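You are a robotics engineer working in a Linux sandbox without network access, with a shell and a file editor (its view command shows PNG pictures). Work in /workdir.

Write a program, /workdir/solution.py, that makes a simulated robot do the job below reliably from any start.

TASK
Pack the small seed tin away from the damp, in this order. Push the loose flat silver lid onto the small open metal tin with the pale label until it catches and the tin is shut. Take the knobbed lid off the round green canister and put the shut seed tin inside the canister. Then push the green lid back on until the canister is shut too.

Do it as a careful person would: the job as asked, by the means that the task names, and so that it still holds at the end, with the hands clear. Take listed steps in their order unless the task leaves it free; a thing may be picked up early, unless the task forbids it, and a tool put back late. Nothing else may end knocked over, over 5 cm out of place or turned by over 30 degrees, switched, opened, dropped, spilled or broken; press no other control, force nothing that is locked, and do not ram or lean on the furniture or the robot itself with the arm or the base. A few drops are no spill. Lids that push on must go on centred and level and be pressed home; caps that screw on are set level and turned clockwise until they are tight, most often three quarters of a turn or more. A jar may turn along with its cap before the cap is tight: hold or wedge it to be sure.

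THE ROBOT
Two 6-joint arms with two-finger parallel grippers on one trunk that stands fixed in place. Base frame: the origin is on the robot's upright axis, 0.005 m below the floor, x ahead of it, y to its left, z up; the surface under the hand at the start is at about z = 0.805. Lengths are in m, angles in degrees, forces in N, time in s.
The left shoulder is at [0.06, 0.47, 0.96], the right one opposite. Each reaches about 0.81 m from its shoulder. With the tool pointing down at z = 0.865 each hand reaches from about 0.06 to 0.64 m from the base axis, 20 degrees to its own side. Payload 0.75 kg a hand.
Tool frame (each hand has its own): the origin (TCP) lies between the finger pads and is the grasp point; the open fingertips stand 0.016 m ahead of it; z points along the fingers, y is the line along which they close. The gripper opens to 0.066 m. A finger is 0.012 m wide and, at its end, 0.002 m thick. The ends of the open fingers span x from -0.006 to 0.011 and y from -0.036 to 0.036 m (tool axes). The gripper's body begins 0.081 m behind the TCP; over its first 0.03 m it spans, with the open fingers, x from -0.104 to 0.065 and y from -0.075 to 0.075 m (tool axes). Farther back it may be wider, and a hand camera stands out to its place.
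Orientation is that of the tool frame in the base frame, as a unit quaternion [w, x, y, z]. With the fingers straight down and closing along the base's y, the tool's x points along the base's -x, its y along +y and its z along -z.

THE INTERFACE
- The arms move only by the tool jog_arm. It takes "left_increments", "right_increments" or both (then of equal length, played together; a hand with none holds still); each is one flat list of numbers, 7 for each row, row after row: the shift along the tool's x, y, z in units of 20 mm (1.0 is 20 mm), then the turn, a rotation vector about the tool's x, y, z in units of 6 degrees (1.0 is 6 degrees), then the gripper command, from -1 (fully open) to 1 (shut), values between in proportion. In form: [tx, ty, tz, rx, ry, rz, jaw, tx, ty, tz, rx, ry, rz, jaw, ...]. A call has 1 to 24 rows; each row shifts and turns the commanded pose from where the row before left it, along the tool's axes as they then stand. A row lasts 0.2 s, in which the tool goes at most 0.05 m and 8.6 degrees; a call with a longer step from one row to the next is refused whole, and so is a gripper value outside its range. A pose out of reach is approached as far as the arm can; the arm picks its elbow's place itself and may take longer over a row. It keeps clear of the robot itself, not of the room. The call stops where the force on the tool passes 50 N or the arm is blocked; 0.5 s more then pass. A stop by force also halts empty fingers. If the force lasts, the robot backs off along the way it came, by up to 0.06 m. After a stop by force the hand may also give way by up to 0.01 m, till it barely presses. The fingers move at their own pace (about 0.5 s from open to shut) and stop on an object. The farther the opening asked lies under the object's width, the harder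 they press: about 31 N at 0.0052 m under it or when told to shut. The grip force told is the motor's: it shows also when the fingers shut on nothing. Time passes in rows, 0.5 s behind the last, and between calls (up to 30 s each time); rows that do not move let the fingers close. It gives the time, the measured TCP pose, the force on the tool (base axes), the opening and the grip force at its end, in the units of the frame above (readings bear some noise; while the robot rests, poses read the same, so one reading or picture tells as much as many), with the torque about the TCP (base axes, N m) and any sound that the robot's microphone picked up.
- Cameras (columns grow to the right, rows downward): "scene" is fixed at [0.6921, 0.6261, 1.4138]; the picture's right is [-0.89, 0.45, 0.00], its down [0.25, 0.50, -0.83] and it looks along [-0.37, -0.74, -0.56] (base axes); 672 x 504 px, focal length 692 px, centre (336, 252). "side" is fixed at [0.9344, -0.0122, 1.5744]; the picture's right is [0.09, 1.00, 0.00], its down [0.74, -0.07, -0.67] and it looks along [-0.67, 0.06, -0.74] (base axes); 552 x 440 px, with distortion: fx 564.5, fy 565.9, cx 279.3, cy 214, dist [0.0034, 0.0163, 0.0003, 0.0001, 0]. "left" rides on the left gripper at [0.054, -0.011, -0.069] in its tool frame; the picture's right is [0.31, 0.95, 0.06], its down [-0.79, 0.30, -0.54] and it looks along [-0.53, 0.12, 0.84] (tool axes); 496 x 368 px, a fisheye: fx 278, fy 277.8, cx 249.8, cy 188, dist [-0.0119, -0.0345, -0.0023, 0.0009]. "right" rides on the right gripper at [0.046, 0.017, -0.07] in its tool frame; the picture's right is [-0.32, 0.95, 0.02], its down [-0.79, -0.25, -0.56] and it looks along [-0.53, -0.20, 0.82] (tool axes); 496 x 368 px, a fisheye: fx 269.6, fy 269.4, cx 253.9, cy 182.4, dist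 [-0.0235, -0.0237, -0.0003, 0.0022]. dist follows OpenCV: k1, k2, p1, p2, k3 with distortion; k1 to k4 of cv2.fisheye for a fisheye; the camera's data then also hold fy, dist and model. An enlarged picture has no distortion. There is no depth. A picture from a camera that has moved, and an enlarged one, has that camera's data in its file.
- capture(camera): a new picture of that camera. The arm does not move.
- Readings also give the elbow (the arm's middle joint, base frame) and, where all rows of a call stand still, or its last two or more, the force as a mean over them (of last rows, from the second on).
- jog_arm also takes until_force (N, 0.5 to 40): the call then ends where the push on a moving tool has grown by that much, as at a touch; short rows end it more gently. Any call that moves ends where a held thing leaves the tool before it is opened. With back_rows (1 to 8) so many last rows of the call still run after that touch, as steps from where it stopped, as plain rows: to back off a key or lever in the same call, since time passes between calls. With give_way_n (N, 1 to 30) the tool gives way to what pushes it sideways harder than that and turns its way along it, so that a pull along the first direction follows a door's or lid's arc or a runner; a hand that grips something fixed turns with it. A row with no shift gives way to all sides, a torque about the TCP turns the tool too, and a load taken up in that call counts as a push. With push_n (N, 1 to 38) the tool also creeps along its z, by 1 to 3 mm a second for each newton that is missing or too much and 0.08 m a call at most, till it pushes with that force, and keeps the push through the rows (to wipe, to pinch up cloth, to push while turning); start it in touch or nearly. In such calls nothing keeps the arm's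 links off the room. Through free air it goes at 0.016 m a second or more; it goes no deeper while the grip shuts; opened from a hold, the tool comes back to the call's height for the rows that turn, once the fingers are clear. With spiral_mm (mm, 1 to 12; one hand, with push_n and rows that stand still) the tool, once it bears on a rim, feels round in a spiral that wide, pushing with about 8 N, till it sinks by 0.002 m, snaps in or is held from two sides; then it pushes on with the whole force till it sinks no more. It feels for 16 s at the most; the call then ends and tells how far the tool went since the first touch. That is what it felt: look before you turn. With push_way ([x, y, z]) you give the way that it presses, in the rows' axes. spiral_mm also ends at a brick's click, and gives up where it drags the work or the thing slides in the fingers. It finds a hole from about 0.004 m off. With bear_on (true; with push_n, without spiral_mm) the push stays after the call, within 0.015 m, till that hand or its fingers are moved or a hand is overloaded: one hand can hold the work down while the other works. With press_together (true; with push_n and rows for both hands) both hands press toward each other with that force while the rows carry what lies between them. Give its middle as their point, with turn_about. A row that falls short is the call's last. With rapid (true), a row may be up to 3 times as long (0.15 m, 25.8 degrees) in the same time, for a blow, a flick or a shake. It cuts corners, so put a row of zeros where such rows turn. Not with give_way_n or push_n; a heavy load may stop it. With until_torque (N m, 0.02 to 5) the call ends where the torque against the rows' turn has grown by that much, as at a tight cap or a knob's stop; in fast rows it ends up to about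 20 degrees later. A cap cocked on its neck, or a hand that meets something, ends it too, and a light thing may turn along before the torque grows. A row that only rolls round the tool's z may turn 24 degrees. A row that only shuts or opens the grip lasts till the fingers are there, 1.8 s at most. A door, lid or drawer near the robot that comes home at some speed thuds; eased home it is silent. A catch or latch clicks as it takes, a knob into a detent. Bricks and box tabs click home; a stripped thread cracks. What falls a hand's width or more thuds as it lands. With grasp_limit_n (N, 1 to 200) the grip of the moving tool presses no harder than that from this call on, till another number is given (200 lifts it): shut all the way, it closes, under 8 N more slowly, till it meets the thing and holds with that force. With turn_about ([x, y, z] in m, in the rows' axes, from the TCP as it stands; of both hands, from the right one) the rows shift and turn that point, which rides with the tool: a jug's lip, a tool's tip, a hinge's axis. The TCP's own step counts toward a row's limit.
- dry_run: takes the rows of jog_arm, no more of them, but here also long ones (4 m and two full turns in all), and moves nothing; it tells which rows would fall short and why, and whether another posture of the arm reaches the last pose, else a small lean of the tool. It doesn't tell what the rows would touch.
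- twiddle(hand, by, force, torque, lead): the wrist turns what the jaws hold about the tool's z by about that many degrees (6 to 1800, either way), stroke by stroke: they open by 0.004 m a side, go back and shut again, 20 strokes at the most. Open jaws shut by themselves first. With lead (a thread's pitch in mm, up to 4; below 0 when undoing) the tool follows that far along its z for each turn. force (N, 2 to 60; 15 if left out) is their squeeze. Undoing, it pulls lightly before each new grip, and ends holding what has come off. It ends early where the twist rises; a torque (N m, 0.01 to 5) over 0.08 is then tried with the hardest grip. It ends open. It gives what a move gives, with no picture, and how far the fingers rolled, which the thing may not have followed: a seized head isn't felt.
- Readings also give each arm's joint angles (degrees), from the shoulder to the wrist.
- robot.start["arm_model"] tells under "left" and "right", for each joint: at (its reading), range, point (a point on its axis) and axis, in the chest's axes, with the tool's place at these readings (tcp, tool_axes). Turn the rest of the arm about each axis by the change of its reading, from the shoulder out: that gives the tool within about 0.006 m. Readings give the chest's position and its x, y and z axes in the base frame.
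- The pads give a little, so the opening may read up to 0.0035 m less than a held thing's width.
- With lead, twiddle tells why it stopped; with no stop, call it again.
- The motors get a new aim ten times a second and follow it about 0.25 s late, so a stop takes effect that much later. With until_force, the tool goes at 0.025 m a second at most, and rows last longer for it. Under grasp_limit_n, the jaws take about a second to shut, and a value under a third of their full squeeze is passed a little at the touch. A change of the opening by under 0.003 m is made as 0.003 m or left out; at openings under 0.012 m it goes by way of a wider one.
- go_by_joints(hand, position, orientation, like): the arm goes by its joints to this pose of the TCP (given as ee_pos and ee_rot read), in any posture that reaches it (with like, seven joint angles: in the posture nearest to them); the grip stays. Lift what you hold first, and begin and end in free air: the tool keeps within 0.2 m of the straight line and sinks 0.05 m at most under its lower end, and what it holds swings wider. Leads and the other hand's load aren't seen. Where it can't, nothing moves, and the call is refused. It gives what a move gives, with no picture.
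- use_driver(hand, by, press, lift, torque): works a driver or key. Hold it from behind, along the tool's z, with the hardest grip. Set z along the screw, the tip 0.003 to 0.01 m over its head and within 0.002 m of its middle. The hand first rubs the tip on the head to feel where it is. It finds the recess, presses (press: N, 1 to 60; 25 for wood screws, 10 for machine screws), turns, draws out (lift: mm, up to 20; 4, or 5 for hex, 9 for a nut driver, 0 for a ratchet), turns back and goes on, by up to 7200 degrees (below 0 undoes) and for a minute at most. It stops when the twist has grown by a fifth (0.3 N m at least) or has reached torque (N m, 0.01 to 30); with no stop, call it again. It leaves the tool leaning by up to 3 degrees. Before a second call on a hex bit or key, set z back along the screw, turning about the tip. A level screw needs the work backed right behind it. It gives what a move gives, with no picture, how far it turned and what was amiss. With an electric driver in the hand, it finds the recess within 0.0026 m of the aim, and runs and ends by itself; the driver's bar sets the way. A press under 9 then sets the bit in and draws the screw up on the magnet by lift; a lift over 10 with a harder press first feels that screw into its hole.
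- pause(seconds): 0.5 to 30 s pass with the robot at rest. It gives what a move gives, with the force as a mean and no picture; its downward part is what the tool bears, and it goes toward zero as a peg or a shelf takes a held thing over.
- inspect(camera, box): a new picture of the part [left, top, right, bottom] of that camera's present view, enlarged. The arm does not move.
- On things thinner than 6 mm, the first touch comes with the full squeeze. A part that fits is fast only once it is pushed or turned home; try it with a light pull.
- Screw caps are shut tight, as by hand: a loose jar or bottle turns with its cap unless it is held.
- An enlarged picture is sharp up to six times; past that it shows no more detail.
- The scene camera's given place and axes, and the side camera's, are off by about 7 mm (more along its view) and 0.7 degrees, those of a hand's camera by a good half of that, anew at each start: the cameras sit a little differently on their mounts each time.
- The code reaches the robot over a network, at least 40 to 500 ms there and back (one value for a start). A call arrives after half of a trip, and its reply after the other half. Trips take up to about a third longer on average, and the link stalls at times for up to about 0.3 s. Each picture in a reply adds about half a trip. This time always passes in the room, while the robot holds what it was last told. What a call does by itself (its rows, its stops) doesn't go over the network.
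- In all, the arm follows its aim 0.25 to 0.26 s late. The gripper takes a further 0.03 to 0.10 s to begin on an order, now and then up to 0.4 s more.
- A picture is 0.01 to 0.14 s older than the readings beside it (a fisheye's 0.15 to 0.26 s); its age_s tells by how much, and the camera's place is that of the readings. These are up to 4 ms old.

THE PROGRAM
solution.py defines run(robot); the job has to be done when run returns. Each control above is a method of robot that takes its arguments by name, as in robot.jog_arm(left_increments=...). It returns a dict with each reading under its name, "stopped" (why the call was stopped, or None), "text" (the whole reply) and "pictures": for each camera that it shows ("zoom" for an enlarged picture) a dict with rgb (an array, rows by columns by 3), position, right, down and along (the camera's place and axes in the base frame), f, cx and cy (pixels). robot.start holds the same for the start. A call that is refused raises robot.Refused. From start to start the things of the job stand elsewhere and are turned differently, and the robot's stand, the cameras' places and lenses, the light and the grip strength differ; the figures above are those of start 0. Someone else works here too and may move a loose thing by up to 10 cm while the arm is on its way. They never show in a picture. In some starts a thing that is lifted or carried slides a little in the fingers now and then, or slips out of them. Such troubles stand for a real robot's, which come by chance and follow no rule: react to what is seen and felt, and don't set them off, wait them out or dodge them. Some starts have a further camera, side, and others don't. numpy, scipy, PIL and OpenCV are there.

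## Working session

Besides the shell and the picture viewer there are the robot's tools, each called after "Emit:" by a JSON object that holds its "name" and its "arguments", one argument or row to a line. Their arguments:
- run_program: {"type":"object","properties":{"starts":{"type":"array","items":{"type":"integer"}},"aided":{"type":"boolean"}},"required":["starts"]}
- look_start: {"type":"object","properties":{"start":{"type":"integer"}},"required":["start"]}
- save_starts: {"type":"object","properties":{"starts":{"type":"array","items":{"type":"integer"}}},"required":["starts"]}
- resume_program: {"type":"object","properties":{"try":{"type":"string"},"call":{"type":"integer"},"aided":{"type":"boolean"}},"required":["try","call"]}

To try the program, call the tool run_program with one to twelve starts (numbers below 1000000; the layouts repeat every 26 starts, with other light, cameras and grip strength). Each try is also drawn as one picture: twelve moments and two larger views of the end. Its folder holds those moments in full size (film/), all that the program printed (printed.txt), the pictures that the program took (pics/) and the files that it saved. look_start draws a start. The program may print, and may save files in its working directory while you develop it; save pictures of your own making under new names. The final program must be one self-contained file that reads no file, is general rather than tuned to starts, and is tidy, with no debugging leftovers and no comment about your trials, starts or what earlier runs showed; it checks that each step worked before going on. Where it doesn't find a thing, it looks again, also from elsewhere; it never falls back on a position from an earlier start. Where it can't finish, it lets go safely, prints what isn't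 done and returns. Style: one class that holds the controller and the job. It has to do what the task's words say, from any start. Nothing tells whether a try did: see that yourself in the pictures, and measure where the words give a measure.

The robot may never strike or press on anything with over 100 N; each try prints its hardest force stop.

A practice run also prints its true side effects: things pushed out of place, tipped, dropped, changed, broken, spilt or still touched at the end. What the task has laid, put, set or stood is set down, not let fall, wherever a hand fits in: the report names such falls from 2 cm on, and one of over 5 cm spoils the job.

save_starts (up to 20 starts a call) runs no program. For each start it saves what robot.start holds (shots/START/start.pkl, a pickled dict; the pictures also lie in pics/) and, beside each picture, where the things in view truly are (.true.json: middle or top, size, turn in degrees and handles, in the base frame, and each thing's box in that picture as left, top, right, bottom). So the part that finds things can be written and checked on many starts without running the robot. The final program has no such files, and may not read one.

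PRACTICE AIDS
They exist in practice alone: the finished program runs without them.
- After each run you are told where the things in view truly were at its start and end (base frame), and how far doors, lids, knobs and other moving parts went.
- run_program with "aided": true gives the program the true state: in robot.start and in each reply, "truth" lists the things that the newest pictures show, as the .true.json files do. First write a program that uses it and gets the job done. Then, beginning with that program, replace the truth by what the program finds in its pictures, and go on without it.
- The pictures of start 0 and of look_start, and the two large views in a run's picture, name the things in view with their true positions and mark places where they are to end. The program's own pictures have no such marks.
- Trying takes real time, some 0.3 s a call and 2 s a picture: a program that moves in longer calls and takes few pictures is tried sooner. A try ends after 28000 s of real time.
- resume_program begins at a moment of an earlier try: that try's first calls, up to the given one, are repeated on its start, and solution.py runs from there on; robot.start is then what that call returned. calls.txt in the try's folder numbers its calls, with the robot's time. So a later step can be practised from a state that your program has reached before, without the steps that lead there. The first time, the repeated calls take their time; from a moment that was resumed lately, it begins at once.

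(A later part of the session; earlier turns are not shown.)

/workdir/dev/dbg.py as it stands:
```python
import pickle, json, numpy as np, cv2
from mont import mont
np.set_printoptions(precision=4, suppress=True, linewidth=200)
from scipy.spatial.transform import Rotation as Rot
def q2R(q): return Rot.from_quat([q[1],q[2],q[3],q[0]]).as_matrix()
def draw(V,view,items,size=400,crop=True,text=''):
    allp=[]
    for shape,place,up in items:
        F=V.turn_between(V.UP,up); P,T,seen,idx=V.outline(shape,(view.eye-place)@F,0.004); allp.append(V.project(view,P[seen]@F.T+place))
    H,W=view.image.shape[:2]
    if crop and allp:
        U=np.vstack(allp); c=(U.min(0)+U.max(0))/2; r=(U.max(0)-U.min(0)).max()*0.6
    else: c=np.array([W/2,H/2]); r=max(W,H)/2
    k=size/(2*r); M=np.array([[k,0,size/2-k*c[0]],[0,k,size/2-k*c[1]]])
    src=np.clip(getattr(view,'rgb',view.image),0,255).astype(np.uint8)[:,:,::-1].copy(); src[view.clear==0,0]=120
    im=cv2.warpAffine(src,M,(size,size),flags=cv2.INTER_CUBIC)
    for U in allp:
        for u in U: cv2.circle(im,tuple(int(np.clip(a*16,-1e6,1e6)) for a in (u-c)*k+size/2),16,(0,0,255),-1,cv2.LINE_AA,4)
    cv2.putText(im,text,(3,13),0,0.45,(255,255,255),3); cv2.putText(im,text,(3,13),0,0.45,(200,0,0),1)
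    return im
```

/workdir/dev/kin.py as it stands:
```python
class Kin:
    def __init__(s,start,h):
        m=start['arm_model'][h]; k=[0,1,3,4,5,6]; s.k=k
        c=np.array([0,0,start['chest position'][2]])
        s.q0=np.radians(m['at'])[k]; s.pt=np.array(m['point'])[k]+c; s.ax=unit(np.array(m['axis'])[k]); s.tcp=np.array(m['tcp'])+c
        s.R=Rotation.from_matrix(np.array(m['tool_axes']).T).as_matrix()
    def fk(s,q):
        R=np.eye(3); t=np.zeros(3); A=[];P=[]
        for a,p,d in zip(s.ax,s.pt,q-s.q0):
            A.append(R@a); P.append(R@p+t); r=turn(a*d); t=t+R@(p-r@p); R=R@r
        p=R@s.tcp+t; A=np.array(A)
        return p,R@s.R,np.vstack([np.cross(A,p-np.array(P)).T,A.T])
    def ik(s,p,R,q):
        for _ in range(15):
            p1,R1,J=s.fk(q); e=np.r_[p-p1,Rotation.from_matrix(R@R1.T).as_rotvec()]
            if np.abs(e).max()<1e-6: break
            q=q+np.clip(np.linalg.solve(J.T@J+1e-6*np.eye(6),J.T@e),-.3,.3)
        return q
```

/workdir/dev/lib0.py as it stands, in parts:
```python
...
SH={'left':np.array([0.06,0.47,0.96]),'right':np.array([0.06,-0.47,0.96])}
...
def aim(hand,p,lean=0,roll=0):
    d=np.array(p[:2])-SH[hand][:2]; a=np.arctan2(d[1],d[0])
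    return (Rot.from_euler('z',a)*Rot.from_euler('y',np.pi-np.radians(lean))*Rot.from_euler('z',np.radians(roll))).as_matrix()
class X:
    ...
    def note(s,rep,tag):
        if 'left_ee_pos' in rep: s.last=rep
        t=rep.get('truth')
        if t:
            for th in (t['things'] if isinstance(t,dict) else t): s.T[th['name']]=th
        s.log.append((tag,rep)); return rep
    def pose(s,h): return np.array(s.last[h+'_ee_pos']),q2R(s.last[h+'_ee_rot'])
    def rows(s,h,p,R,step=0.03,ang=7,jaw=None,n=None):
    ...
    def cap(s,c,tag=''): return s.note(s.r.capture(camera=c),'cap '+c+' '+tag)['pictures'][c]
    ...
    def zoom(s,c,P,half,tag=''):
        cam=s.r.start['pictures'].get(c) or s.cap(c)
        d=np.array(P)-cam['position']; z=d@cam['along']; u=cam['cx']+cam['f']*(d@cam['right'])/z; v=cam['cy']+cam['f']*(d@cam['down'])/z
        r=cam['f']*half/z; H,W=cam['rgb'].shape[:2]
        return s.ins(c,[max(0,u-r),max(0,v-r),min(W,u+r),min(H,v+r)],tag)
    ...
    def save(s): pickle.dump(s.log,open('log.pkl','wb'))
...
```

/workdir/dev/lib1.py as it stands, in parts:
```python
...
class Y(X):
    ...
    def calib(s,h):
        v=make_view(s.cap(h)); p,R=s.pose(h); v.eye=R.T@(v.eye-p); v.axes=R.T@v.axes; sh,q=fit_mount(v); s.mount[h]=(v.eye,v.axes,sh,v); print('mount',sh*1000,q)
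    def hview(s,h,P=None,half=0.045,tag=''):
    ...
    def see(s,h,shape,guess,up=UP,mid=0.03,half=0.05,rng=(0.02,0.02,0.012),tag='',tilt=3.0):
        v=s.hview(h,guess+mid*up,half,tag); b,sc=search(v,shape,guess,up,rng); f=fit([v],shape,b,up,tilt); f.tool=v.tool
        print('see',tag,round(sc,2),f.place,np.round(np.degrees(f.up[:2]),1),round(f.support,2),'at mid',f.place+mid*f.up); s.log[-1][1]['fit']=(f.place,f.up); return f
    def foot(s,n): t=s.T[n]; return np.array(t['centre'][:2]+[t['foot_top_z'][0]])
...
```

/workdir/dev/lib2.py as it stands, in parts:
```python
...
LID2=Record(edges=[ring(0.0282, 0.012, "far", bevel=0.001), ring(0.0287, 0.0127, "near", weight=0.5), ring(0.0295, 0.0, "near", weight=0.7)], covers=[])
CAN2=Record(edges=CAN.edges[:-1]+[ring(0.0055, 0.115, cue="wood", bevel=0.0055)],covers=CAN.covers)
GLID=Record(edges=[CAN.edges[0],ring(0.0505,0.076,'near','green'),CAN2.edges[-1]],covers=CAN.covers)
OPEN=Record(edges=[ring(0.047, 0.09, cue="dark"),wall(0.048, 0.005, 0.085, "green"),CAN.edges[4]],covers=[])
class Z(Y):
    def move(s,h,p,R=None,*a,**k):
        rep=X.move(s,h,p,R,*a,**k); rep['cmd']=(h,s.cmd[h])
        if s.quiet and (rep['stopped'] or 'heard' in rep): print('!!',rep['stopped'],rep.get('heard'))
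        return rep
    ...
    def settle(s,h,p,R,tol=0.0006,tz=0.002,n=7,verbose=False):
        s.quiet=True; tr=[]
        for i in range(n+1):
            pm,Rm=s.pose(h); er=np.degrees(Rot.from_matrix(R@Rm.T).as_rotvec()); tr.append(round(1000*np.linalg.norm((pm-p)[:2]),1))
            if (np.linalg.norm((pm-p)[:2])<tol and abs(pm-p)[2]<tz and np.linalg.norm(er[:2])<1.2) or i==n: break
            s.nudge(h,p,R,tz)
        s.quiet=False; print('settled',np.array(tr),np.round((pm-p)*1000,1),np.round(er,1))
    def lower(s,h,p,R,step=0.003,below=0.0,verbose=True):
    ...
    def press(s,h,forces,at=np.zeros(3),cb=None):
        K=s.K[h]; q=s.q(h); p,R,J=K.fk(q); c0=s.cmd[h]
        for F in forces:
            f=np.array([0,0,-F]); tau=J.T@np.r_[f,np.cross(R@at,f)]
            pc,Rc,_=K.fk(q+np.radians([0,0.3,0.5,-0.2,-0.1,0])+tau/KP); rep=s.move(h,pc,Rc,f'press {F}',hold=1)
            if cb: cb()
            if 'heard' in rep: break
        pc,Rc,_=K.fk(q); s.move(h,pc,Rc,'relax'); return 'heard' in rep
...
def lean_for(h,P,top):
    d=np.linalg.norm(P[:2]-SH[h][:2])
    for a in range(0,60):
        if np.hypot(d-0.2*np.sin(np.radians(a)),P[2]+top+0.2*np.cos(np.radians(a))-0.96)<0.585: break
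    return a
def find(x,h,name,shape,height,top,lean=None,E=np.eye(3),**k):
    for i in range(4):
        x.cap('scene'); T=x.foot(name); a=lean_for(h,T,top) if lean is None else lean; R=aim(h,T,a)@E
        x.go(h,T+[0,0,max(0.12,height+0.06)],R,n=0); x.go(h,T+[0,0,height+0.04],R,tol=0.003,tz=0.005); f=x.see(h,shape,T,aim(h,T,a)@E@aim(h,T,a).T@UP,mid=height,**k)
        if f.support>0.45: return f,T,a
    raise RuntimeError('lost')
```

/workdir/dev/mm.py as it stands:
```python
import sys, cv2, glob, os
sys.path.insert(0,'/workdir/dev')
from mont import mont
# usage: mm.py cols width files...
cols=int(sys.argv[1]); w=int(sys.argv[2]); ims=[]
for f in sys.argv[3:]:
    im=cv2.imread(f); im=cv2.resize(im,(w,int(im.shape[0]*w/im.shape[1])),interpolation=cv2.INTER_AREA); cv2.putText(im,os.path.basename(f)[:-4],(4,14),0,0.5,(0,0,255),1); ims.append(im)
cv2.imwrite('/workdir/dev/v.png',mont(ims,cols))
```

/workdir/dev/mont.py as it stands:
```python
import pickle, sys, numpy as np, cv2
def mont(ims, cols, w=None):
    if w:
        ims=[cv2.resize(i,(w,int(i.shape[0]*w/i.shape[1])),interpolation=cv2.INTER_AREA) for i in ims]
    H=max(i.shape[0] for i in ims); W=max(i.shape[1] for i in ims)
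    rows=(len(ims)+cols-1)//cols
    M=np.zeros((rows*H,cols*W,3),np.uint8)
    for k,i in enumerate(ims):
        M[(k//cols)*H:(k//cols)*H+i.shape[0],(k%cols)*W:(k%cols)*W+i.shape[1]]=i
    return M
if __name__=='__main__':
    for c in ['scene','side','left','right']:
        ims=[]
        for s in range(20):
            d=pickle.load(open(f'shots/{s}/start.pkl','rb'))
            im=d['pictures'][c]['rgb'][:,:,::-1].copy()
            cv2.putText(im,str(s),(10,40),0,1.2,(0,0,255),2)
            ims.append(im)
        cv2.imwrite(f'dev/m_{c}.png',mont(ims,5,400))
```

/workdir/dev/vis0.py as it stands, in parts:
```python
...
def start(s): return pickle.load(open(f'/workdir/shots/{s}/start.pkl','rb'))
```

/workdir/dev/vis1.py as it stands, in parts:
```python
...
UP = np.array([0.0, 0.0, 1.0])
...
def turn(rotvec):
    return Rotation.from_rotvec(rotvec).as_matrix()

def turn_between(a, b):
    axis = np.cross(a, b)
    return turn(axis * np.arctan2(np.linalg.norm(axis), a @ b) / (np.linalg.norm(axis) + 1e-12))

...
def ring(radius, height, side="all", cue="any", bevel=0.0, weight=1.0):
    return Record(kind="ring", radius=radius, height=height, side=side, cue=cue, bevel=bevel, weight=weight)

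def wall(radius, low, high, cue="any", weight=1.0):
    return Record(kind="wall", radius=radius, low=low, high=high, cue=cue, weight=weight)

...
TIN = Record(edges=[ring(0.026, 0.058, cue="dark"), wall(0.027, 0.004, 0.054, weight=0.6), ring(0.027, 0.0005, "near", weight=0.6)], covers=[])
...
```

Emit:
{"name": "run_program", "arguments": {
  "starts": [4],
  "aided": true
}}

```text
start 4: the program ran to its end; ended at 94 s after 128 calls; force stops 0; side effects: none; picture: runs/010_start4/film.png
truly, at the start (base frame, m): marigold seed tin middle [0.387, -0.128, 0.825], turned 121.0 degrees; storage tin middle [0.498, 0.066, 0.841], turned -113.0 degrees; lid middle [0.498, 0.066, 0.894], turned -113.0 degrees; tin lid middle [0.462, -0.192, 0.803], turned -121.0 degrees
truly, at the end (base frame, m): marigold seed tin middle [0.378, -0.138, 0.825], turned 123.0 degrees; storage tin middle [0.498, 0.066, 0.841], turned -113.0 degrees; tin lid middle [0.382, -0.13, 0.857], turned -105.0 degrees; lid middle [0.498, 0.066, 0.894], turned -113.0 degrees; potting scoop middle [0.628, -0.425, 0.817], turned -17.0 degrees; mycorrhizae pouch middle [0.797, -0.079, 0.85], turned -123.0 degrees
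7.8  
       [0.383, -0.129, 0.86] 4 [0.38, -0.136, 0.825] 0
press 20 t=70 r p=[ 0.3821 -0.1192  0.8713] p-c=[ 7.3  9.2 27.8] rot=[ 3.2 -2.6 -0.2] F=[5.3, 5.4, 21.9] w=0.0576 g=27.4  
       [0.382, -0.13, 0.86] 5 [0.38, -0.136, 0.825] 0
press 26 t=71 r p=[ 0.382  -0.1194  0.8711] p-c=[10.3 12.1 34.6] rot=[ 4.1 -3.4  0.1] F=[3.3, 6.6, 28.2] w=0.0576 g=27.5  
       [0.382, -0.13, 0.86] 5 [0.38, -0.136, 0.825] 0
press 32 t=72 r p=[ 0.3819 -0.1197  0.8708] p-c=[13.4 15.  41.1] rot=[ 4.8 -4.2  0.2] F=[9.6, 10.7, 32.9] w=0.0576 g=27.9  
       [0.382, -0.13, 0.86] 6 [0.38, -0.137, 0.825] 0
relax t=73 r p=[ 0.3829 -0.1189  0.8722] p-c=[-3.2 -2.7 -0.2] rot=[-0.3  0.5  0.2] F=[-10.0, -11.8, -1.1] w=0.0576 g=27.7  
settled [3.3] [ -2.3  -2.5 -16.1] [ 1.3 -1.5  0.1]
settled [0.1] [ 0.1 -0.1  0.4] [-0.  -0.4  0.2]
settled [0.4 0.3 0.7 0.8 0.3] [-0.3 -0.1 -1. ] [ 0.3  0.1 -0.1]
       [0.386, -0.128, 0.867] 6 [0.38, -0.136, 0.825] 0
lower (-1.6,-0.5,1.1|6) (-2.0,-0.7,-2.3|2) (-0.8,1.2,-2.4|10) (0.2,1.9,-2.4|14)
       [0.386, -0.126, 0.86] 6 [0.382, -0.134, 0.825] 0
press 5 t=84 r p=[ 0.3859 -0.1152  0.8719] p-c=[ 3.9  5.4 11.2] rot=[ 1.6 -0.9 -0.2] F=[7.1, 8.8, 11.5] w=0.0576 g=28.0  
       [0.386, -0.126, 0.86] 5 [0.382, -0.134, 0.825] 1
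press 10 t=85 r p=[ 0.3853 -0.1155  0.8712] p-c=[ 5.6  7.6 16.5] rot=[ 2.3 -1.6 -0.2] F=[5.8, 7.7, 13.7] w=0.0576 g=27.8  
       [0.386, -0.126, 0.86] 6 [0.381, -0.134, 0.825] 0
press 15 t=86 r p=[ 0.3844 -0.1172  0.8708] p-c=[ 7.1  8.4 22.1] rot=[ 2.6 -2.1 -0.1] F=[5.2, 6.1, 15.8] w=0.0576 g=27.5  
       [0.385, -0.128, 0.86] 6 [0.381, -0.136, 0.825] 0
press 20 t=88 r p=[ 0.3838 -0.1182  0.8705] p-c=[ 9.   9.9 27.7] rot=[ 3.2 -2.7  0.1] F=[11.5, 13.1, 25.5] w=0.0576 g=28.2  
       [0.384, -0.129, 0.859] 7 [0.38, -0.136, 0.825] 0
press 26 t=88 r p=[ 0.3833 -0.1191  0.8703] p-c=[11.5 12.2 34.4] rot=[ 3.9 -3.4  0.2] F=[6.7, 10.5, 28.6] w=0.0576 g=28.2  
       [0.384, -0.13, 0.859] 8 [0.38, -0.136, 0.825] 0
press 32 t=90 r p=[ 0.382  -0.1211  0.8679] p-c=[13.3 13.5 38.9] rot=[ 4.4 -4.   0.3] F=[11.5, 13.0, 32.8] w=0.058 g=28.3  
       [0.382, -0.132, 0.858] 15 [0.378, -0.139, 0.825] 0
relax t=91 r p=[ 0.3822 -0.1199  0.8694] p-c=[-3.7 -4.3 -2.4] rot=[-0.6  0.6 -0. ] F=[-8.5, -10.0, -0.6] w=0.058 g=27.4  
open t=92 r p=[ 0.3818 -0.1185  0.8702] p-c=[-4.1 -2.9 -1.6] rot=[-0.2  0.7 -0. ] F=[-8.1, -8.2, -1.7] w=0.0659 g=0.0  
settled [2.8] [ -2.6  -1.1 -14.7] [ 1.2 -1.4 -0.3]
       [0.382, -0.13, 0.857] 20 [0.378, -0.138, 0.825] 0
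```

```bash
cd /workdir/runs/010_start4; grep -v "^settled\|^press\|^relax" printed.txt | head -27 | cut -c1-170; cd pics;  python3 /workdir/dev/mm.py 4 400 $(ls *zoom.png | sed -n '1p;2p;6p;7p;8p;12p;18p;26p')
```

```text
mount [-4.2034 -1.7801  3.6507] 0.96
see  0.33 [ 0.3867 -0.116   0.7988] [-2.2 -3. ] 0.73 at mid [ 0.3845 -0.119   0.8567]
lean 0
see  0.57 [ 0.3861 -0.1168  0.7987] [-2.3 -2.7] 0.72 at mid [ 0.3837 -0.1195  0.8566]
see  0.38 [ 0.4634 -0.1838  0.7973] [-2.2 -2.8] 0.72 at mid [ 0.463  -0.1844  0.8093]
see  0.36 [ 0.4631 -0.1839  0.7976] [-1.5 -2.7] 0.77 at mid [ 0.4629 -0.1842  0.8036]
lower (1.9,1.3,17.0|1) (-0.9,0.6,13.7|5) (-1.5,0.5,10.8|5) (-0.8,0.7,8.2|5) (0.3,-0.4,5.6|6) (-0.2,-0.9,1.9|5) (0.1,-0.8,-1.1|3)
see  0.4 [ 0.4615 -0.1851  0.7968] [-1.4 -2.6] 0.8 at mid [ 0.4614 -0.1853  0.8028]
in tool [0.0043 0.0006 0.0178] [ -0.7912  -0.7281 -57.2857]
grip t=20 r p=[ 0.4649 -0.1839  0.8149] p-c=[-0.2  0.8  3.6] rot=[ 0.6  0.2 -0.1] F=[-11.7, -8.4, 1.4] w=0.0576 g=28.3  
see  0.58 [ 0.4571 -0.1936  0.8807] [-0.2 -1.5] 0.82 at mid [ 0.4571 -0.1938  0.8867]
in tool [0.004  0.0001 0.0173] [ -0.7105  -0.5778 -57.2885]
       [0.383, -0.125, 0.866] 1 [0.387, -0.128, 0.825] 0
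lower (-0.6,0.6,2.1|4) (-1.3,1.4,0.5|5) (-0.7,1.1,-0.5|6) (-0.5,0.6,-1.9|11) (0.5,1.0,-1.8|12) (1.3,1.7,-2.1|17)
       [0.384, -0.124, 0.86] 1 [0.388, -0.128, 0.825] 0
       [0.384, -0.124, 0.86] 1 [0.388, -0.127, 0.825] 0
       [0.384, -0.124, 0.86] 1 [0.388, -0.128, 0.825] 0
       [0.384, -0.124, 0.86] 1 [0.388, -0.128, 0.825] 0
       [0.384, -0.127, 0.867] 2 [0.384, -0.131, 0.825] 0
lower (0.1,-0.2,2.8|6) (-0.1,-0.2,1.6|6) (0.3,-0.2,-1.3|7) (0.7,0.5,-1.6|11) (0.8,0.7,-1.7|13)
       [0.385, -0.126, 0.861] 1 [0.385, -0.131, 0.825] 0
       [0.385, -0.126, 0.86] 2 [0.384, -0.131, 0.825] 0
       [0.384, -0.126, 0.86] 3 [0.384, -0.132, 0.825] 0
       [0.383, -0.129, 0.86] 3 [0.382, -0.134, 0.825] 0
       [0.385, -0.127, 0.867] 3 [0.382, -0.134, 0.825] 0
lower (-0.0,-0.4,1.0|5) (-0.3,-0.8,-0.5|6) (0.2,-0.5,-1.9|8) (0.7,-0.0,-1.9|15) (1.2,0.7,-1.8|15)
       [0.386, -0.127, 0.861] 3 [0.382, -0.133, 0.825] 0
```

View /workdir/dev/v.png

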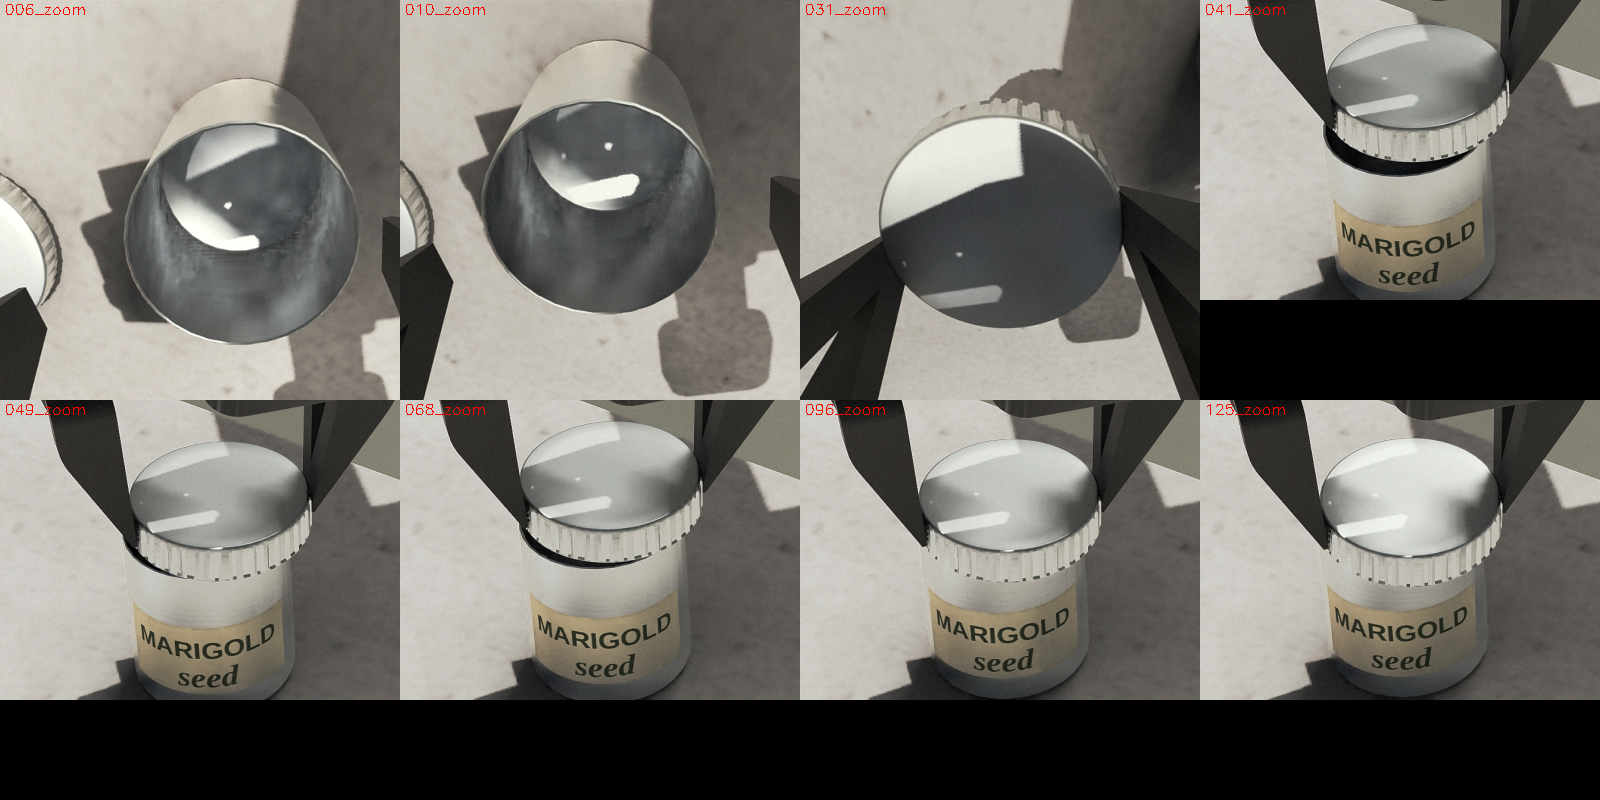

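```bash
cd /workdir/dev; cat > t3.py <<'E'
from dbg import *; from vis1 import *; exec(open('kin.py').read()); import glob,sys
for f in sorted(glob.glob('../runs/0*/log.pkl'))[int(sys.argv[1]):]:
    log=pickle.load(open(f,'rb'))
    for h in ('left','right'):
        K=Kin(log[0][1],h); qp=K.q0; D=[]
        for tag,r in log:
            if 'cmd' not in r or r['cmd'][0]!=h: continue
            q=K.ik(np.array(r[h+'_ee_pos']),q2R(r[h+'_ee_rot']),np.radians(r[h+'_joint angles'])[K.k]); qc=K.ik(*r['cmd'][1],q)
            if 'press' not in tag: D.append(np.degrees([q,q-qp,qc-q]))
            qp=q
        if not D: continue
        D=np.array(D); out=''
        for j in range(6):
            for sg in (-1,1):
                m=D[:,1,j]*sg>(0.5 if j in(1,2,4) else .25); out+=f" {np.median(D[m,2,j]):5.2f}~{np.std(D[m,2,j]):.2f}" if m.sum() else '      -    '
            out+=' |'
        print(f[8:18],h[0],out)
E
python3 t3.py 0
```

```text
004_start0 l  -0.02~0.11  0.20~0.04 |      -      0.55~0.38 | -0.38~0.42  0.17~0.20 | -0.66~0.13 -0.33~0.14 | -0.04~0.20  0.21~0.22 |  0.03~0.18  0.18~0.12 |
005_start4 r  -0.03~0.26  0.13~0.07 |      -      0.48~0.07 |      -      0.88~0.26 | -0.17~0.12 -0.30~0.11 | -0.81~0.24      -     |  0.01~0.48  0.27~0.02 |
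005_start8 r  -0.13~0.04      -     | -2.33~0.00 -0.19~0.11 |  0.53~0.16  0.66~0.51 | -0.30~0.08 -0.49~0.05 | -0.73~0.40 -0.59~0.06 | -0.14~0.17 -0.14~0.00 |
006_start4 r  -0.50~0.00      -     |      -      0.45~0.05 |      -      0.96~0.07 |      -          -     | -0.83~0.10      -     | -0.47~0.14      -     |
007_start2 r  -0.26~0.05  0.13~0.15 | -2.30~0.19  0.28~0.07 | -0.02~0.49  0.53~0.48 | -0.39~0.15 -0.56~0.07 | -0.42~0.36 -0.13~0.39 |  0.30~0.23  0.24~0.23 |
008_start1 r  -0.16~0.07  0.09~0.11 | -1.98~0.18  0.53~0.20 | -0.13~0.22  0.44~0.29 | -0.40~0.18 -0.46~0.24 | -0.19~0.30  0.08~0.18 |  0.08~0.26 -0.01~0.13 |
009_start1 r  -0.04~0.10  0.10~0.00 | -1.90~0.19  0.63~0.18 | -0.31~0.21  0.35~0.28 | -0.54~0.26 -0.17~0.33 | -0.13~0.26  0.19~0.16 |  0.06~0.26  0.05~0.16 |
010_start4 r  -0.15~0.19  0.25~0.11 | -1.55~0.26  0.69~0.18 | -0.60~0.32  0.51~0.42 | -0.33~0.09 -0.35~0.15 | -0.50~0.31  0.13~0.21 | -0.02~0.33  0.26~0.23 |
```

```bash
cd /workdir/dev; cat > lib3.py <<'E'
class W(Z):
    def __init__(s,robot):
        Z.__init__(s,robot); s.lagp={h:np.radians([0.12,0.4,0.5,-0.3,0.05,0.15]) for h in SH}; s.lagn={h:np.radians([-0.12,-1.9,-0.2,-0.45,-0.3,-0.05]) for h in SH}
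    def glide(s,h,p,R,step=0.025,tag=''):
        K=s.K[h]; p0,R0=s.pose(h); q=s.q(h); qs=q; lag=K.ik(*s.cmd[h],q)-q; lag=np.clip(lag,s.lagn[h],s.lagp[h]); rv=Rot.from_matrix(R0.T@R).as_rotvec()
        n=max(2,int(np.ceil(1.5*max(np.linalg.norm(p-p0)/step,np.degrees(np.linalg.norm(rv))/5)))); rows=[]
        for i in range(1,n+1):
            t=i/n; t=t*t*(3-2*t); qn=K.ik(p0+(p-p0)*t,R0@turn(rv*t),q); dq=qn-q; q=qn
            lag=np.clip(lag+12*dq,s.lagn[h],s.lagp[h]); pc,Rc,_=K.fk(q+lag); rows+=s.rows(h,pc,Rc,step=0.048,ang=8.4); s.cmd[h]=(pc,Rc)
        rows.append([0]*6+[s.jaw[h]])
        for i in range(0,len(rows),24):
            rep=s.note(s.r.jog_arm(**{h+'_increments':[float(v) for r in rows[i:i+24] for v in r]}),'jog '+tag)
            if rep['stopped'] or 'heard' in rep: print('!!',rep['stopped'],rep.get('heard'))
        rep['cmd']=(h,s.cmd[h]); qm=s.q(h); seen=K.ik(*s.cmd[h],qm)-qm
        s.lagp[h]=np.where((qm-qs>0.015)&(lag>=s.lagp[h]),0.7*s.lagp[h]+0.3*seen,s.lagp[h]); s.lagn[h]=np.minimum(np.where((qm-qs<-0.015)&(lag<=s.lagn[h]),0.7*s.lagn[h]+0.3*seen,s.lagn[h]),s.lagp[h]-0.002)
    def go(s,h,p,R=None,tag='',**k):
        s.quiet=True; s.glide(h,np.array(p),R); s.settle(h,np.array(p),R,**k)
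    def grip(s,h,j,tag=''): s.quiet=False; s.move(h,*s.cmd[h],jaw=j,hold=3,tag=tag)
def run(robot):
    x=W(robot)
    try: exp(x)
    finally: x.save()
SHUT=Record(edges=[ring(0.0282, 0.059, "far", bevel=0.001), ring(0.0287, 0.0597, "near", weight=0.5), ring(0.0295, 0.047, "near", weight=0.7),wall(0.027, 0.004, 0.044, weight=0.6), ring(0.027, 0.0005, "near", weight=0.6)], covers=[(0.0295,0.047)])
E
cat > e6.py <<'E'
def exp(x):
    def look(a,b,z=0.05,half=0.05):
        x.zoom('scene',x.foot(b)+[0,0,z],half); A,B=x.T[a],x.T[b]; print('      rel',np.round((x.foot(a)-x.foot(b))*1000),'tilts',A['tilt'],B['tilt'],'base',x.foot(b))
    def intool(f): p,Rm=f.tool; a=Rm.T@(f.place-p); u=Rm.T@f.up; print('in tool',np.round(a*1000,1),np.round(np.degrees(u[:2]),1)); return a,u
    def held(h,shape,a,u,mid,half): p,Rm=x.pose(h); return intool(x.see(h,shape,p+Rm@a,Rm@u,mid=mid,half=half,rng=(.006,)*3))
    for c in ('scene','side'):
        if c in x.r.start['pictures']:
            for n,z,hf in (('marigold seed tin',.03,.06),('tin lid',.006,.05),('storage tin',.06,.09)):
                if n in x.T: x.zoom(c,x.foot(n)+[0,0,z],hf,'cal '+n)
    h='right'; x.calib(h)
    ft,T,lean=find(x,h,'marigold seed tin',TIN,0.058,0.1,half=0.04); R=aim(h,T,lean); print('lean',lean)
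    E=R.T@turn_between(UP,ft.up)@R; RT=R@E
    x.go(h,ft.place+0.09*ft.up,RT,tol=0.002,tz=0.004); ft=x.see(h,TIN,ft.place,ft.up,mid=0.058,half=0.04,rng=(.006,)*3)
    fl,L,_=find(x,h,'tin lid',LID2,0.012,0.1,lean,E,half=0.045,tilt=1); R=aim(h,L,lean)@E; up=R@aim(h,L,lean).T@UP
    G=lambda: fl.place+up*(0.0025+0.005*np.sin(np.radians(lean)))-R@[0.003,0,0.0158]
    x.go(h,G()+0.02*up,R); fl=x.see(h,LID2,fl.place,up,mid=0.006,half=0.042,tilt=1,rng=(.006,)*3)
    x.lower(h,G(),R); a,u=intool(x.see(h,LID2,fl.place,up,mid=0.006,half=0.042,tilt=1,rng=(.003,)*3))
    x.grip(h,1,'grip'); x.go(h,L+[0,0,0.12],R,n=0); a,u=held(h,LID2,a,u,.006,.042)
    R=turn_between(RT@u,ft.up)@RT; P=ft.place+0.058*ft.up-R@a; lk=lambda: look('tin lid','marigold seed tin')
    x.go(h,P+[0,0,0.035],R,n=0); x.go(h,P+[0,0,0.005],R); lk()
    x.lower(h,P,R,below=0.015); lk(); x.press(h,[8,14,20,26,32],a,lk)
    x.grip(h,-1,'open'); x.go(h,P+[0,0,0.05],R,n=0); lk(); x.hview(h,T+[0,0,0.05]); x.go(h,np.array([0.3,-0.3,1.02]),aim(h,[0.3,-0.3]),n=0)
    h='left'; x.calib(h); lk=lambda: look('lid','storage tin',0.07,0.1)
    fc,C,lean=find(x,h,'storage tin',CAN2,0.115,0.17,half=0.07); R=aim(h,C,lean); print('lean',lean); E=R.T@turn_between(UP,fc.up)@R; RC=R@E
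    G=lambda: fc.place+0.115*fc.up-RC@[0.003,0,0.006]
    x.go(h,G()+0.02*fc.up,RC,n=0); fc=x.see(h,CAN2,fc.place,fc.up,mid=0.1,half=0.06,rng=(.006,)*3)
    x.go(h,G(),RC); fc=x.see(h,CAN2,fc.place,fc.up,mid=0.1,half=0.06,rng=(.003,)*3); a,u=intool(fc); x.grip(h,1,'grip knob'); lk()
    x.go(h,G()+0.04*fc.up,RC,n=0); lk(); a,u=held(h,GLID,a,u,.1,.06)
    S=C+[0,0.13,0]; R=aim(h,S,lean)@E; Q=G()+S-C; x.go(h,Q+[0,0,.04],R,n=0); x.go(h,Q-[0,0,.066],R,n=0); x.lower(h,Q-[0,0,.076],R,below=0.015); lk(); x.grip(h,-1,'open')
    x.go(h,Q-[0,0,.04],R,n=0); x.see(h,GLID,S-[0,0,.076],fc.up,mid=0.1,half=0.06); x.go(h,Q+[0,0,.04],R,n=0)
    x.go(h,G()+0.02*fc.up,RC,n=0); fo=x.see(h,OPEN,fc.place,fc.up,mid=0.09,half=0.06)
    l2=max(lean,lean_for(h,x.foot('marigold seed tin'),0.15)); print('lean',l2)
    fs,T,_=find(x,h,'marigold seed tin',SHUT,0.06,0.1,l2,E,half=0.045); R=turn_between(UP,fs.up)@aim(h,T,l2)
    GT=lambda: fs.place+fs.up*0.052-R@[0.003,0,0.0158]
    x.go(h,GT()+0.018*fs.up,R); fs=x.see(h,SHUT,fs.place,fs.up,mid=0.05,half=0.045,rng=(.006,)*3); x.lower(h,GT(),R); a2,u2=intool(x.see(h,SHUT,fs.place,fs.up,mid=0.05,half=0.045,rng=(.003,)*3))
    lt=lambda: look('marigold seed tin','storage tin',0.09,0.1)
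    x.grip(h,1,'grip tin'); x.go(h,GT()+[0,0,.105],R,n=0); look('tin lid','marigold seed tin'); a2,u2=held(h,SHUT,a2,u2,.05,.045)
    R=aim(h,C,l2)@E; R=turn_between(R@u2,fo.up)@R; P=fo.place-R@a2; x.go(h,P+0.105*fo.up,R,tol=0.002); lt(); x.hview(h)
    x.go(h,P+0.03*fo.up,R,tol=0.002); lt(); x.hview(h); x.lower(h,P,R,below=0.005); lt(); x.hview(h)
    x.grip(h,-0.9,'open'); lt(); x.go(h,P+0.08*fo.up,R,n=0); lt(); x.grip(h,-1); print(x.T['tin lid'])
    x.go(h,G()+0.01*fc.up,RC,n=0); fo=x.see(h,OPEN,fc.place,fc.up,mid=0.09,half=0.06)
    R=aim(h,S,lean)@E; x.go(h,Q+[0,0,.02],R,n=0); x.go(h,Q-[0,0,.05],R,n=0); fg=x.see(h,GLID,S-[0,0,.076],fc.up,mid=0.1,half=0.06)
    x.go(h,fg.place+0.115*fg.up-R@[0.003,0,0.006],R); x.grip(h,1,'grip knob'); x.go(h,Q+[0,0,.04],R,n=0); a,u=held(h,GLID,a,u,.1,.06)
    R=turn_between(RC@u,fc.up)@RC; P=fo.place+0.09*fo.up-R@(a+0.076*u)
    x.go(h,P+0.025*fc.up,R,n=0); x.go(h,P+0.005*fc.up,R); lk(); x.lower(h,P,R,below=0.018); lk(); x.press(h,[8,14,20,26,32],a+0.09*u,lk)
    x.grip(h,-1,'open'); x.go(h,P+[0,0,0.03],R,n=0); lk()
E
cat lib0.py vis1.py kin.py lib1.py lib2.py lib3.py e6.py > ../solution.py
```

```text
(no output)
```

Emit:
{"name": "run_program", "arguments": {
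  "starts": [17],
  "aided": true
}}

```text
start 17: the program ran to its end; ended at 237 s after 193 calls; force stops 0; side effects: none; picture: runs/011_start17/film.png
truly, at the start (base frame, m): marigold seed tin middle [0.406, -0.001, 0.828], turned -64.0 degrees; storage tin middle [0.401, 0.141, 0.844], turned 81.0 degrees; lid middle [0.401, 0.141, 0.897], turned 81.0 degrees; tin lid middle [0.428, -0.234, 0.806], turned -150.0 degrees; grow bag rim middle [0.501, 0.567, 0.992]
truly, at the end (base frame, m): marigold seed tin middle [0.404, 0.147, 0.832], turned -51.0 degrees; storage tin middle [0.397, 0.146, 0.844], turned 82.0 degrees; lid middle [0.397, 0.147, 0.898], turned 84.0 degrees; tin lid middle [0.404, 0.147, 0.858], turned -116.0 degrees; potting scoop middle [0.566, -0.462, 0.82], turned 3.0 degrees; dry leaf middle [0.74, 0.343, 0.801], turned -15.0 degrees; grow bag rim middle [0.501, 0.567, 0.992]; open grow bag middle [0.501, 0.568, 0.876], turned -95.0 degrees
=[ -1.    1.9 -15.1] rot=[1.4 1.2 0.2] F=[5.2, -5.0, -4.4] w=0.0659 g=0.0  
{'name': 'tin lid', 'centre': [0.404, 0.145, 0.858], 'size': [0.06, 0.058, 0.013], 'yaw': -115.0, 'tilt': 0, 'foot_top_z': [0.852, 0.865]}
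settled [1.6] [0.8 1.4 1.4] [-0.3  0.3  0.1]
see  0.63 [0.3999 0.1402 0.8012] [-2.9 -1.6] 0.64 at mid [0.3954 0.1377 0.891 ]
settled [1.4] [0.5 1.3 2. ] [0.3 0.2 0.1]
settled [0.9] [0.5 0.8 2. ] [0.3 0.3 0.1]
see  0.47 [0.4056 0.2623 0.7227] [-2.8  1. ] 0.82 at mid [0.4007 0.264  0.8226]
settled [1.7 0.8 1.3 1.1 1.3 1.3 1.  1. ] [-0.9 -0.4 -0.9] [-0.5 -0.6  0.5]
grip knob t=199 l p=[0.4017 0.2618 0.8429] p-c=[-0.8 -0.4  2.2] rot=[-0.4 -0.  -0.1] F=[-6.4, 3.3, 2.9] w=0.0191 g=32.7  
settled [1.2] [-0.9 -0.8 -1.4] [-0.3 -0.4  0.4]
see  0.44 [0.4002 0.2622 0.8395] [-1.5  1.8] 0.77 at mid [0.3976 0.2653 0.9395]
in tool [  3.8  -1.6 118.7] [0.1 1.1]
settled [1.4] [ 1.3  0.6 -0.8] [-0.3  0.2 -0.1]
settled [1.2 0.8 0.7 0.7 0.7 0.5] [0.3 0.4 2. ] [-0.3 -0.6 -0. ]
      rel [-2. -1. 99.] tilts 1 0 base [0.397 0.145 0.799]
lower (1.0,-0.1,6.6|6) (0.2,1.3,2.8|6) (0.3,0.6,0.1|6) (-0.1,-0.4,-0.5|7) (0.0,-0.4,-2.6|6) (0.6,-0.2,-3.9|14) (0.9,-0.1,-4.0|16) (1.1,-0.0,-4.1|13)
      rel [-1. -1. 87.] tilts 2 1 base [0.397 0.145 0.799]
press 8 t=224 l p=[0.3981 0.1363 0.9293] p-c=[ 5.2 -3.1 14.3] rot=[-1.2 -1.7 -0.4] F=[9.4, -9.6, 15.3] w=0.0191 g=33.4  
      rel [-1. -1. 87.] tilts 2 2 base [0.398 0.146 0.798]
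press 14 t=226 l p=[0.3984 0.1369 0.9288] p-c=[ 8.1 -4.1 21.1] rot=[-1.8 -2.7 -0.5] F=[11.1, -10.0, 22.5] w=0.0191 g=32.7  
      rel [-1.  0. 86.] tilts 2 2 base [0.398 0.146 0.798]
press 20 t=227 l p=[0.3978 0.1378 0.9285] p-c=[10.3 -4.8 27.9] rot=[-2.4 -3.9 -0.7] F=[7.0, -6.7, 23.7] w=0.0191 g=33.5  
      rel [-1.  1. 86.] tilts 3 2 base [0.398 0.146 0.798]
press 26 t=229 l p=[0.3976 0.1382 0.9283] p-c=[12.9 -6.2 34.8] rot=[-3.  -4.7 -0.8] F=[6.1, -4.5, 25.7] w=0.0191 g=33.6  
      rel [-1.  0. 85.] tilts 3 3 base [0.397 0.147 0.798]
press 32 t=231 l p=[0.3969 0.139  0.9271] p-c=[15.1 -7.2 40.6] rot=[-3.4 -5.4 -0.9] F=[13.6, -12.0, 36.4] w=0.0195 g=33.6  
      rel [-1.  0. 82.] tilts 4 3 base [0.397 0.148 0.798]
relax t=232 l p=[0.3967 0.137  0.9304] p-c=[-0.8  1.7  0.6] rot=[ 0.2  0.1 -0.3] F=[-11.9, 12.1, -4.4] w=0.0193 g=33.0  
open t=235 l p=[0.3974 0.1361 0.9319] p-c=[-0.1  0.8  2.1] rot=[ 0.2  0.1 -0.3] F=[-4.9, 5.5, 0.2] w=0.0659 g=0.0  
settled [1.5] [ 1.1  1.  -1.3] [-0.3  0.2  0.2]
      rel [ 0.  1. 77.] tilts 0 0 base [0.397 0.146 0.799]
```

```bash
cd /workdir/runs/011_start17; grep -v "^settled\|^relax\|^see" printed.txt | sed 's/p-c=.*F=/F=/' | head -56 | cut -c1-260; cd pics; ls *.png | tail -32 | tr '\n' ' '
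```

```text
mount [-3.0394 -1.3697  3.6014] 0.97
lean 5
lower (-0.4,0.0,18.1|5) (0.2,0.2,16.0|6) (0.2,0.4,14.1|6) (-0.4,-1.4,10.1|5) (0.8,-1.7,7.5|4) (-0.1,-0.6,5.0|4) (-0.8,0.1,2.0|4) (-0.7,0.3,0.1|3)
in tool [ 2.9 -0.3 19.5] [-6.3 -0.8]
grip t=39 r p=[ 0.4294 -0.2319  0.8194] F=[-12.1, -8.4, 2.8] w=0.058 g=32.9  
in tool [ 2.7  0.1 19.5] [-6.1 -0.7]
      rel [-1. -1. 63.] tilts 1 0 base [ 0.406 -0.001  0.799]
lower (0.0,-0.1,1.0|6) (1.0,-0.8,-1.3|11) (0.9,-0.5,-1.2|4) (0.5,-0.3,-1.2|7)
      rel [ 0. -2. 58.] tilts 2 1 base [ 0.406 -0.001  0.799]
press 8 t=60 r p=[ 0.4046 -0.0006  0.8769] F=[-6.1, -7.7, 9.7] w=0.058 g=32.9  
      rel [ 0. -2. 58.] tilts 1 2 base [ 0.405 -0.001  0.799]
press 14 t=62 r p=[ 0.4045 -0.0011  0.8769] F=[9.7, 10.6, 19.8] w=0.058 g=32.4  
      rel [-1. -1. 58.] tilts 1 2 base [ 0.405 -0.002  0.799]
press 20 t=64 r p=[ 0.4044 -0.0016  0.8767] F=[9.2, 10.8, 23.3] w=0.058 g=32.7  
      rel [ 0. -1. 57.] tilts 2 2 base [ 0.404 -0.002  0.799]
press 26 t=65 r p=[ 0.3994 -0.0023  0.8717] F=[3.9, 2.5, 13.5] w=0.058 g=32.7  
      rel [ 0.  0. 48.] tilts 0 0 base [ 0.399 -0.006  0.799]
press 32 t=67 r p=[ 0.3985 -0.0055  0.8621] F=[10.7, 15.1, 27.1] w=0.0573 g=30.5  
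      rel [ 1.  0. 48.] tilts 0 0 base [ 0.398 -0.006  0.799]
open t=70 r p=[ 0.4038 -0.0019  0.8683] F=[-8.9, -12.5, -4.8] w=0.0659 g=0.1  
      rel [ 0.  0. 49.] tilts 0 0 base [ 0.406 -0.003  0.799]
mount [3.9238 0.7853 2.5091] 0.65
lean 0
in tool [  3.8   0.5 120.3] [-0.  0.]
grip knob t=93 l p=[0.4021 0.1332 0.9177] F=[2.1, -0.3, 3.6] w=0.0193 g=32.8  
      rel [ 0.  0. 76.] tilts 0 0 base [0.401 0.141 0.799]
!! None pop
      rel [  0.   2. 118.] tilts 0 0 base [0.399 0.143 0.799]
in tool [  4.6  -0.9 118.9] [-0.5  0.7]
lower (-0.8,-0.3,7.4|3) (-0.6,-0.3,4.7|1) (-1.3,0.1,2.0|3) (-1.0,0.1,-1.0|4) (0.8,-0.5,-1.7|11) (1.0,-0.5,-1.8|18) (1.0,-0.5,-1.9|17)
      rel [  0. 126.   0.] tilts 0 0 base [0.399 0.143 0.799]
open t=113 l p=[0.4031 0.2632 0.8419] F=[7.3, -3.4, 1.9] w=0.0657 g=0.1  
lean 10
lower (1.2,1.2,16.6|4) (0.7,0.9,12.9|4) (1.5,0.0,10.3|5) (-0.2,-0.4,9.5|2) (-0.1,-0.6,7.5|5) (-0.6,0.4,4.4|6) (-1.0,0.2,1.7|4) (-0.5,-0.2,0.7|4)
in tool [12.6  0.6 67.9] [-10.1  -0. ]
grip tin t=148 l p=[ 0.4042 -0.0105  0.8701] F=[10.4, -14.0, 11.0] w=0.0582 g=32.9  
      rel [ 0.  0. 49.] tilts 1 1 base [0.408 0.    0.9  ]
in tool [13. -0. 67.] [-10.5   0.1]
      rel [ -3.  -1. 100.] tilts 4 0 base [0.399 0.143 0.799]
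      rel [ 2.  1. 28.] tilts 4 0 base [0.399 0.143 0.799]
lower (-1.1,1.3,26.4|1) (-0.8,1.0,24.3|2) (0.8,-0.3,22.2|6) (0.8,-0.7,20.5|6) (0.4,-0.3,17.6|6) (-0.1,0.1,15.9|6) (0.4,1.4,12.9|6) (1.2,0.7,11.9|8) (1.6,0.3,11.5|8) (1.7,-0.3,11.4|11)
      rel [5. 1. 9.] tilts 3 0 base [0.399 0.142 0.799]
open t=175 l p=[0.4016 0.1356 0.8813] F=[-2.1, 2.5, -0.3] w=0.0588 g=0.1  
      rel [6. 0. 9.] tilts 3 0 base [0.399 0.143 0.799]
      rel [7. 0. 4.] tilts 0 0 base [0.397 0.145 0.799]
 t=179 l p=[0.3945 0.1355 0.9482] F=[5.2, -5.0, -4.4] w=0.0659 g=0.0  
{'name': 'tin lid', 'centre': [0.404, 0.145, 0.858], 'size': [0.06, 0.058, 0.013], 'yaw': -115.0, 'tilt': 0, 'foot_top_z': [0.852, 0.865]}
grip knob t=199 l p=[0.4017 0.2618 0.8429] F=[-6.4, 3.3, 2.9] w=0.0191 g=32.7  
in tool [  3.8  -1.6 118.7] [0.1 1.1]
      rel [-2. -1. 99.] tilts 1 0 base [0.397 0.145 0.799]
lower (1.0,-0.1,6.6|6) (0.2,1.3,2.8|6) (0.3,0.6,0.1|6) (-0.1,-0.4,-0.5|7) (0.0,-0.4,-2.6|6) (0.6,-0.2,-3.9|14) (0.9,-0.1,-4.0|16) (1.1,-0.0,-4.1|13)
      rel [-1. -1. 87.] tilts 2 1 base [0.397 0.145 0.799]
press 8 t=224 l p=[0.3981 0.1363 0.9293] F=[9.4, -9.6, 15.3] w=0.0191 g=33.4  
      rel [-1. -1. 87.] tilts 2 2 base [0.398 0.146 0.798]
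press 14 t=226 l p=[0.3984 0.1369 0.9288] F=[11.1, -10.0, 22.5] w=0.0191 g=32.7  
      rel [-1.  0. 86.] tilts 2 2 base [0.398 0.146 0.798]
089_zoom.png 091_zoom.png 093_zoom.png 095_zoom.png 107_zoom.png 111_zoom.png 115_zoom.png 116_scene.png 119_zoom.png 130_zoom.png 140_zoom.png 144_zoom.png 145_zoom.png 148_zoom.png 149_left.png 152_zoom.png 153_left.png 165_zoom.png 166_left.png 168_zoom.png 171_zoom.png 174_zoom.png 177_zoom.png 190_zoom.png 199_zoom.png 209_zoom.png 211_zoom.png 213_zoom.png 215_zoom.png 217_zoom.png 220_zoom.png 224_zoom.png 
```

```bash
cd /workdir/dev; python3 - <<'E'
import pickle
log=pickle.load(open('../runs/011_start17/log.pkl','rb'))
ks=set()
for t,r in log: ks|=set(r)
print([k for k in ks if not k.startswith(('left_','right_'))])
print(len(log)); print([(i,t) for i,(t,r) in enumerate(log) if any(w in t for w in('grip','open','press 8','press 32'))])
E
tail -2 ../runs/011_start17/calls.txt
cat > res.py <<'E'
def run(robot):
    log=pickle.load(open(f'/workdir/runs/{TRY}/log.pkl','rb')); print('keys',[k for k in robot.start if not k.startswith(('left_','right_'))])
    st=dict(log[0][1]); cmd={}
    for t,r in log[:CALL+1]:
        if 'cmd' in r: cmd[r['cmd'][0]]=r['cmd'][1]; last=r
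    st.update({k:v for k,v in last.items() if k!='pictures'}); robot.start=st
    x=W(robot); x.cmd.update(cmd); x.old=log
    try: exp(x)
    finally: x.save()
E
cat > e7.py <<'E'
TRY,CALL='011_start17',191
def exp(x):
    h='left'
    def lk(tag=''):
        a,b='lid','storage tin'; x.zoom('scene',x.foot(b)+[0,0,.07],0.07); A,B=x.T[a],x.T[b]; print(tag,'      rel',np.round((x.foot(a)-x.foot(b))*1000),A['centre'],A['foot_top_z'],'tilts',A['tilt'],B['tilt'],'base',x.foot(b))
    x.cap('scene'); lk(); x.grip(h,1); p,R=x.pose(h)
    for F in (0,4,10,20,30):
        if F: x.press(h,[F],cb=lk); lk()
        x.go(h,p+[0,0,0.007],R,n=0); lk('pulled'); x.go(h,p-[0,0,.001],R,n=0); lk('down')
E
cat lib0.py vis1.py kin.py lib1.py lib2.py lib3.py res.py e7.py > ../solution.py
```

```text
['heard', '1.52 times; it has an f, cx and cy of its own', 'text', "right joints allow a turn about the tool's z of", 'truth', 'arm_model', 'view', '4.85 times; it has an f, cx and cy of its own', '1.65 times; it has an f, cx and cy of its own', 'time_s', '6.38 times; it has an f, cx and cy of its own', '1.04 times; it has an f, cx and cy of its own', '2.12 times; it has an f, cx and cy of its own', '3.27 times; it has an f, cx and cy of its own', '2.98 times; it has an f, cx and cy of its own', 'pictures', 'chest position', '5.25 times; it has an f, cx and cy of its own', '1.07 times; it has an f, cx and cy of its own', '7.13 times; it has an f, cx and cy of its own', '4.94 times; it has an f, cx and cy of its own', '1.87 times; it has an f, cx and cy of its own', '1.71 times; it has an f, cx and cy of its own', '1.43 times; it has an f, cx and cy of its own', '2.83 times; it has an f, cx and cy of its own', 'cmd', '6.79 times; it has an f, cx and cy of its own', '1.95 times; it has an f, cx and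 cy of its own', '1.37 times; it has an f, cx and cy of its own', 'stopped', '3.00 times; it has an f, cx and cy of its own', '2.96 times; it has an f, cx and cy of its own', 'taken', '2.25 times; it has an f, cx and cy of its own', 'chest axes', '5.86 times; it has an f, cx and cy of its own', '1.66 times; it has an f, cx and cy of its own', '1.91 times; it has an f, cx and cy of its own', '1.03 times; it has an f, cx and cy of its own', '1.06 times; it has an f, cx and cy of its own', '2.82 times; it has an f, cx and cy of its own', '5.79 times; it has an f, cx and cy of its own', '1.34 times; it has an f, cx and cy of its own', '2.05 times; it has an f, cx and cy of its own', 'fit', "left joints allow a turn about the tool's z of"]
194
[(34, 'jog grip'), (50, 'jog press 8'), (58, 'jog press 32'), (61, 'jog open'), (76, 'jog grip knob'), (91, 'jog open'), (119, 'jog grip tin'), (142, 'jog open'), (160, 'jog grip knob'), (180, 'jog press 8'), (188, 'jog press 32'), (191, 'jog open')]
192 236.1 s jog_arm
193 236.4 s inspect
```

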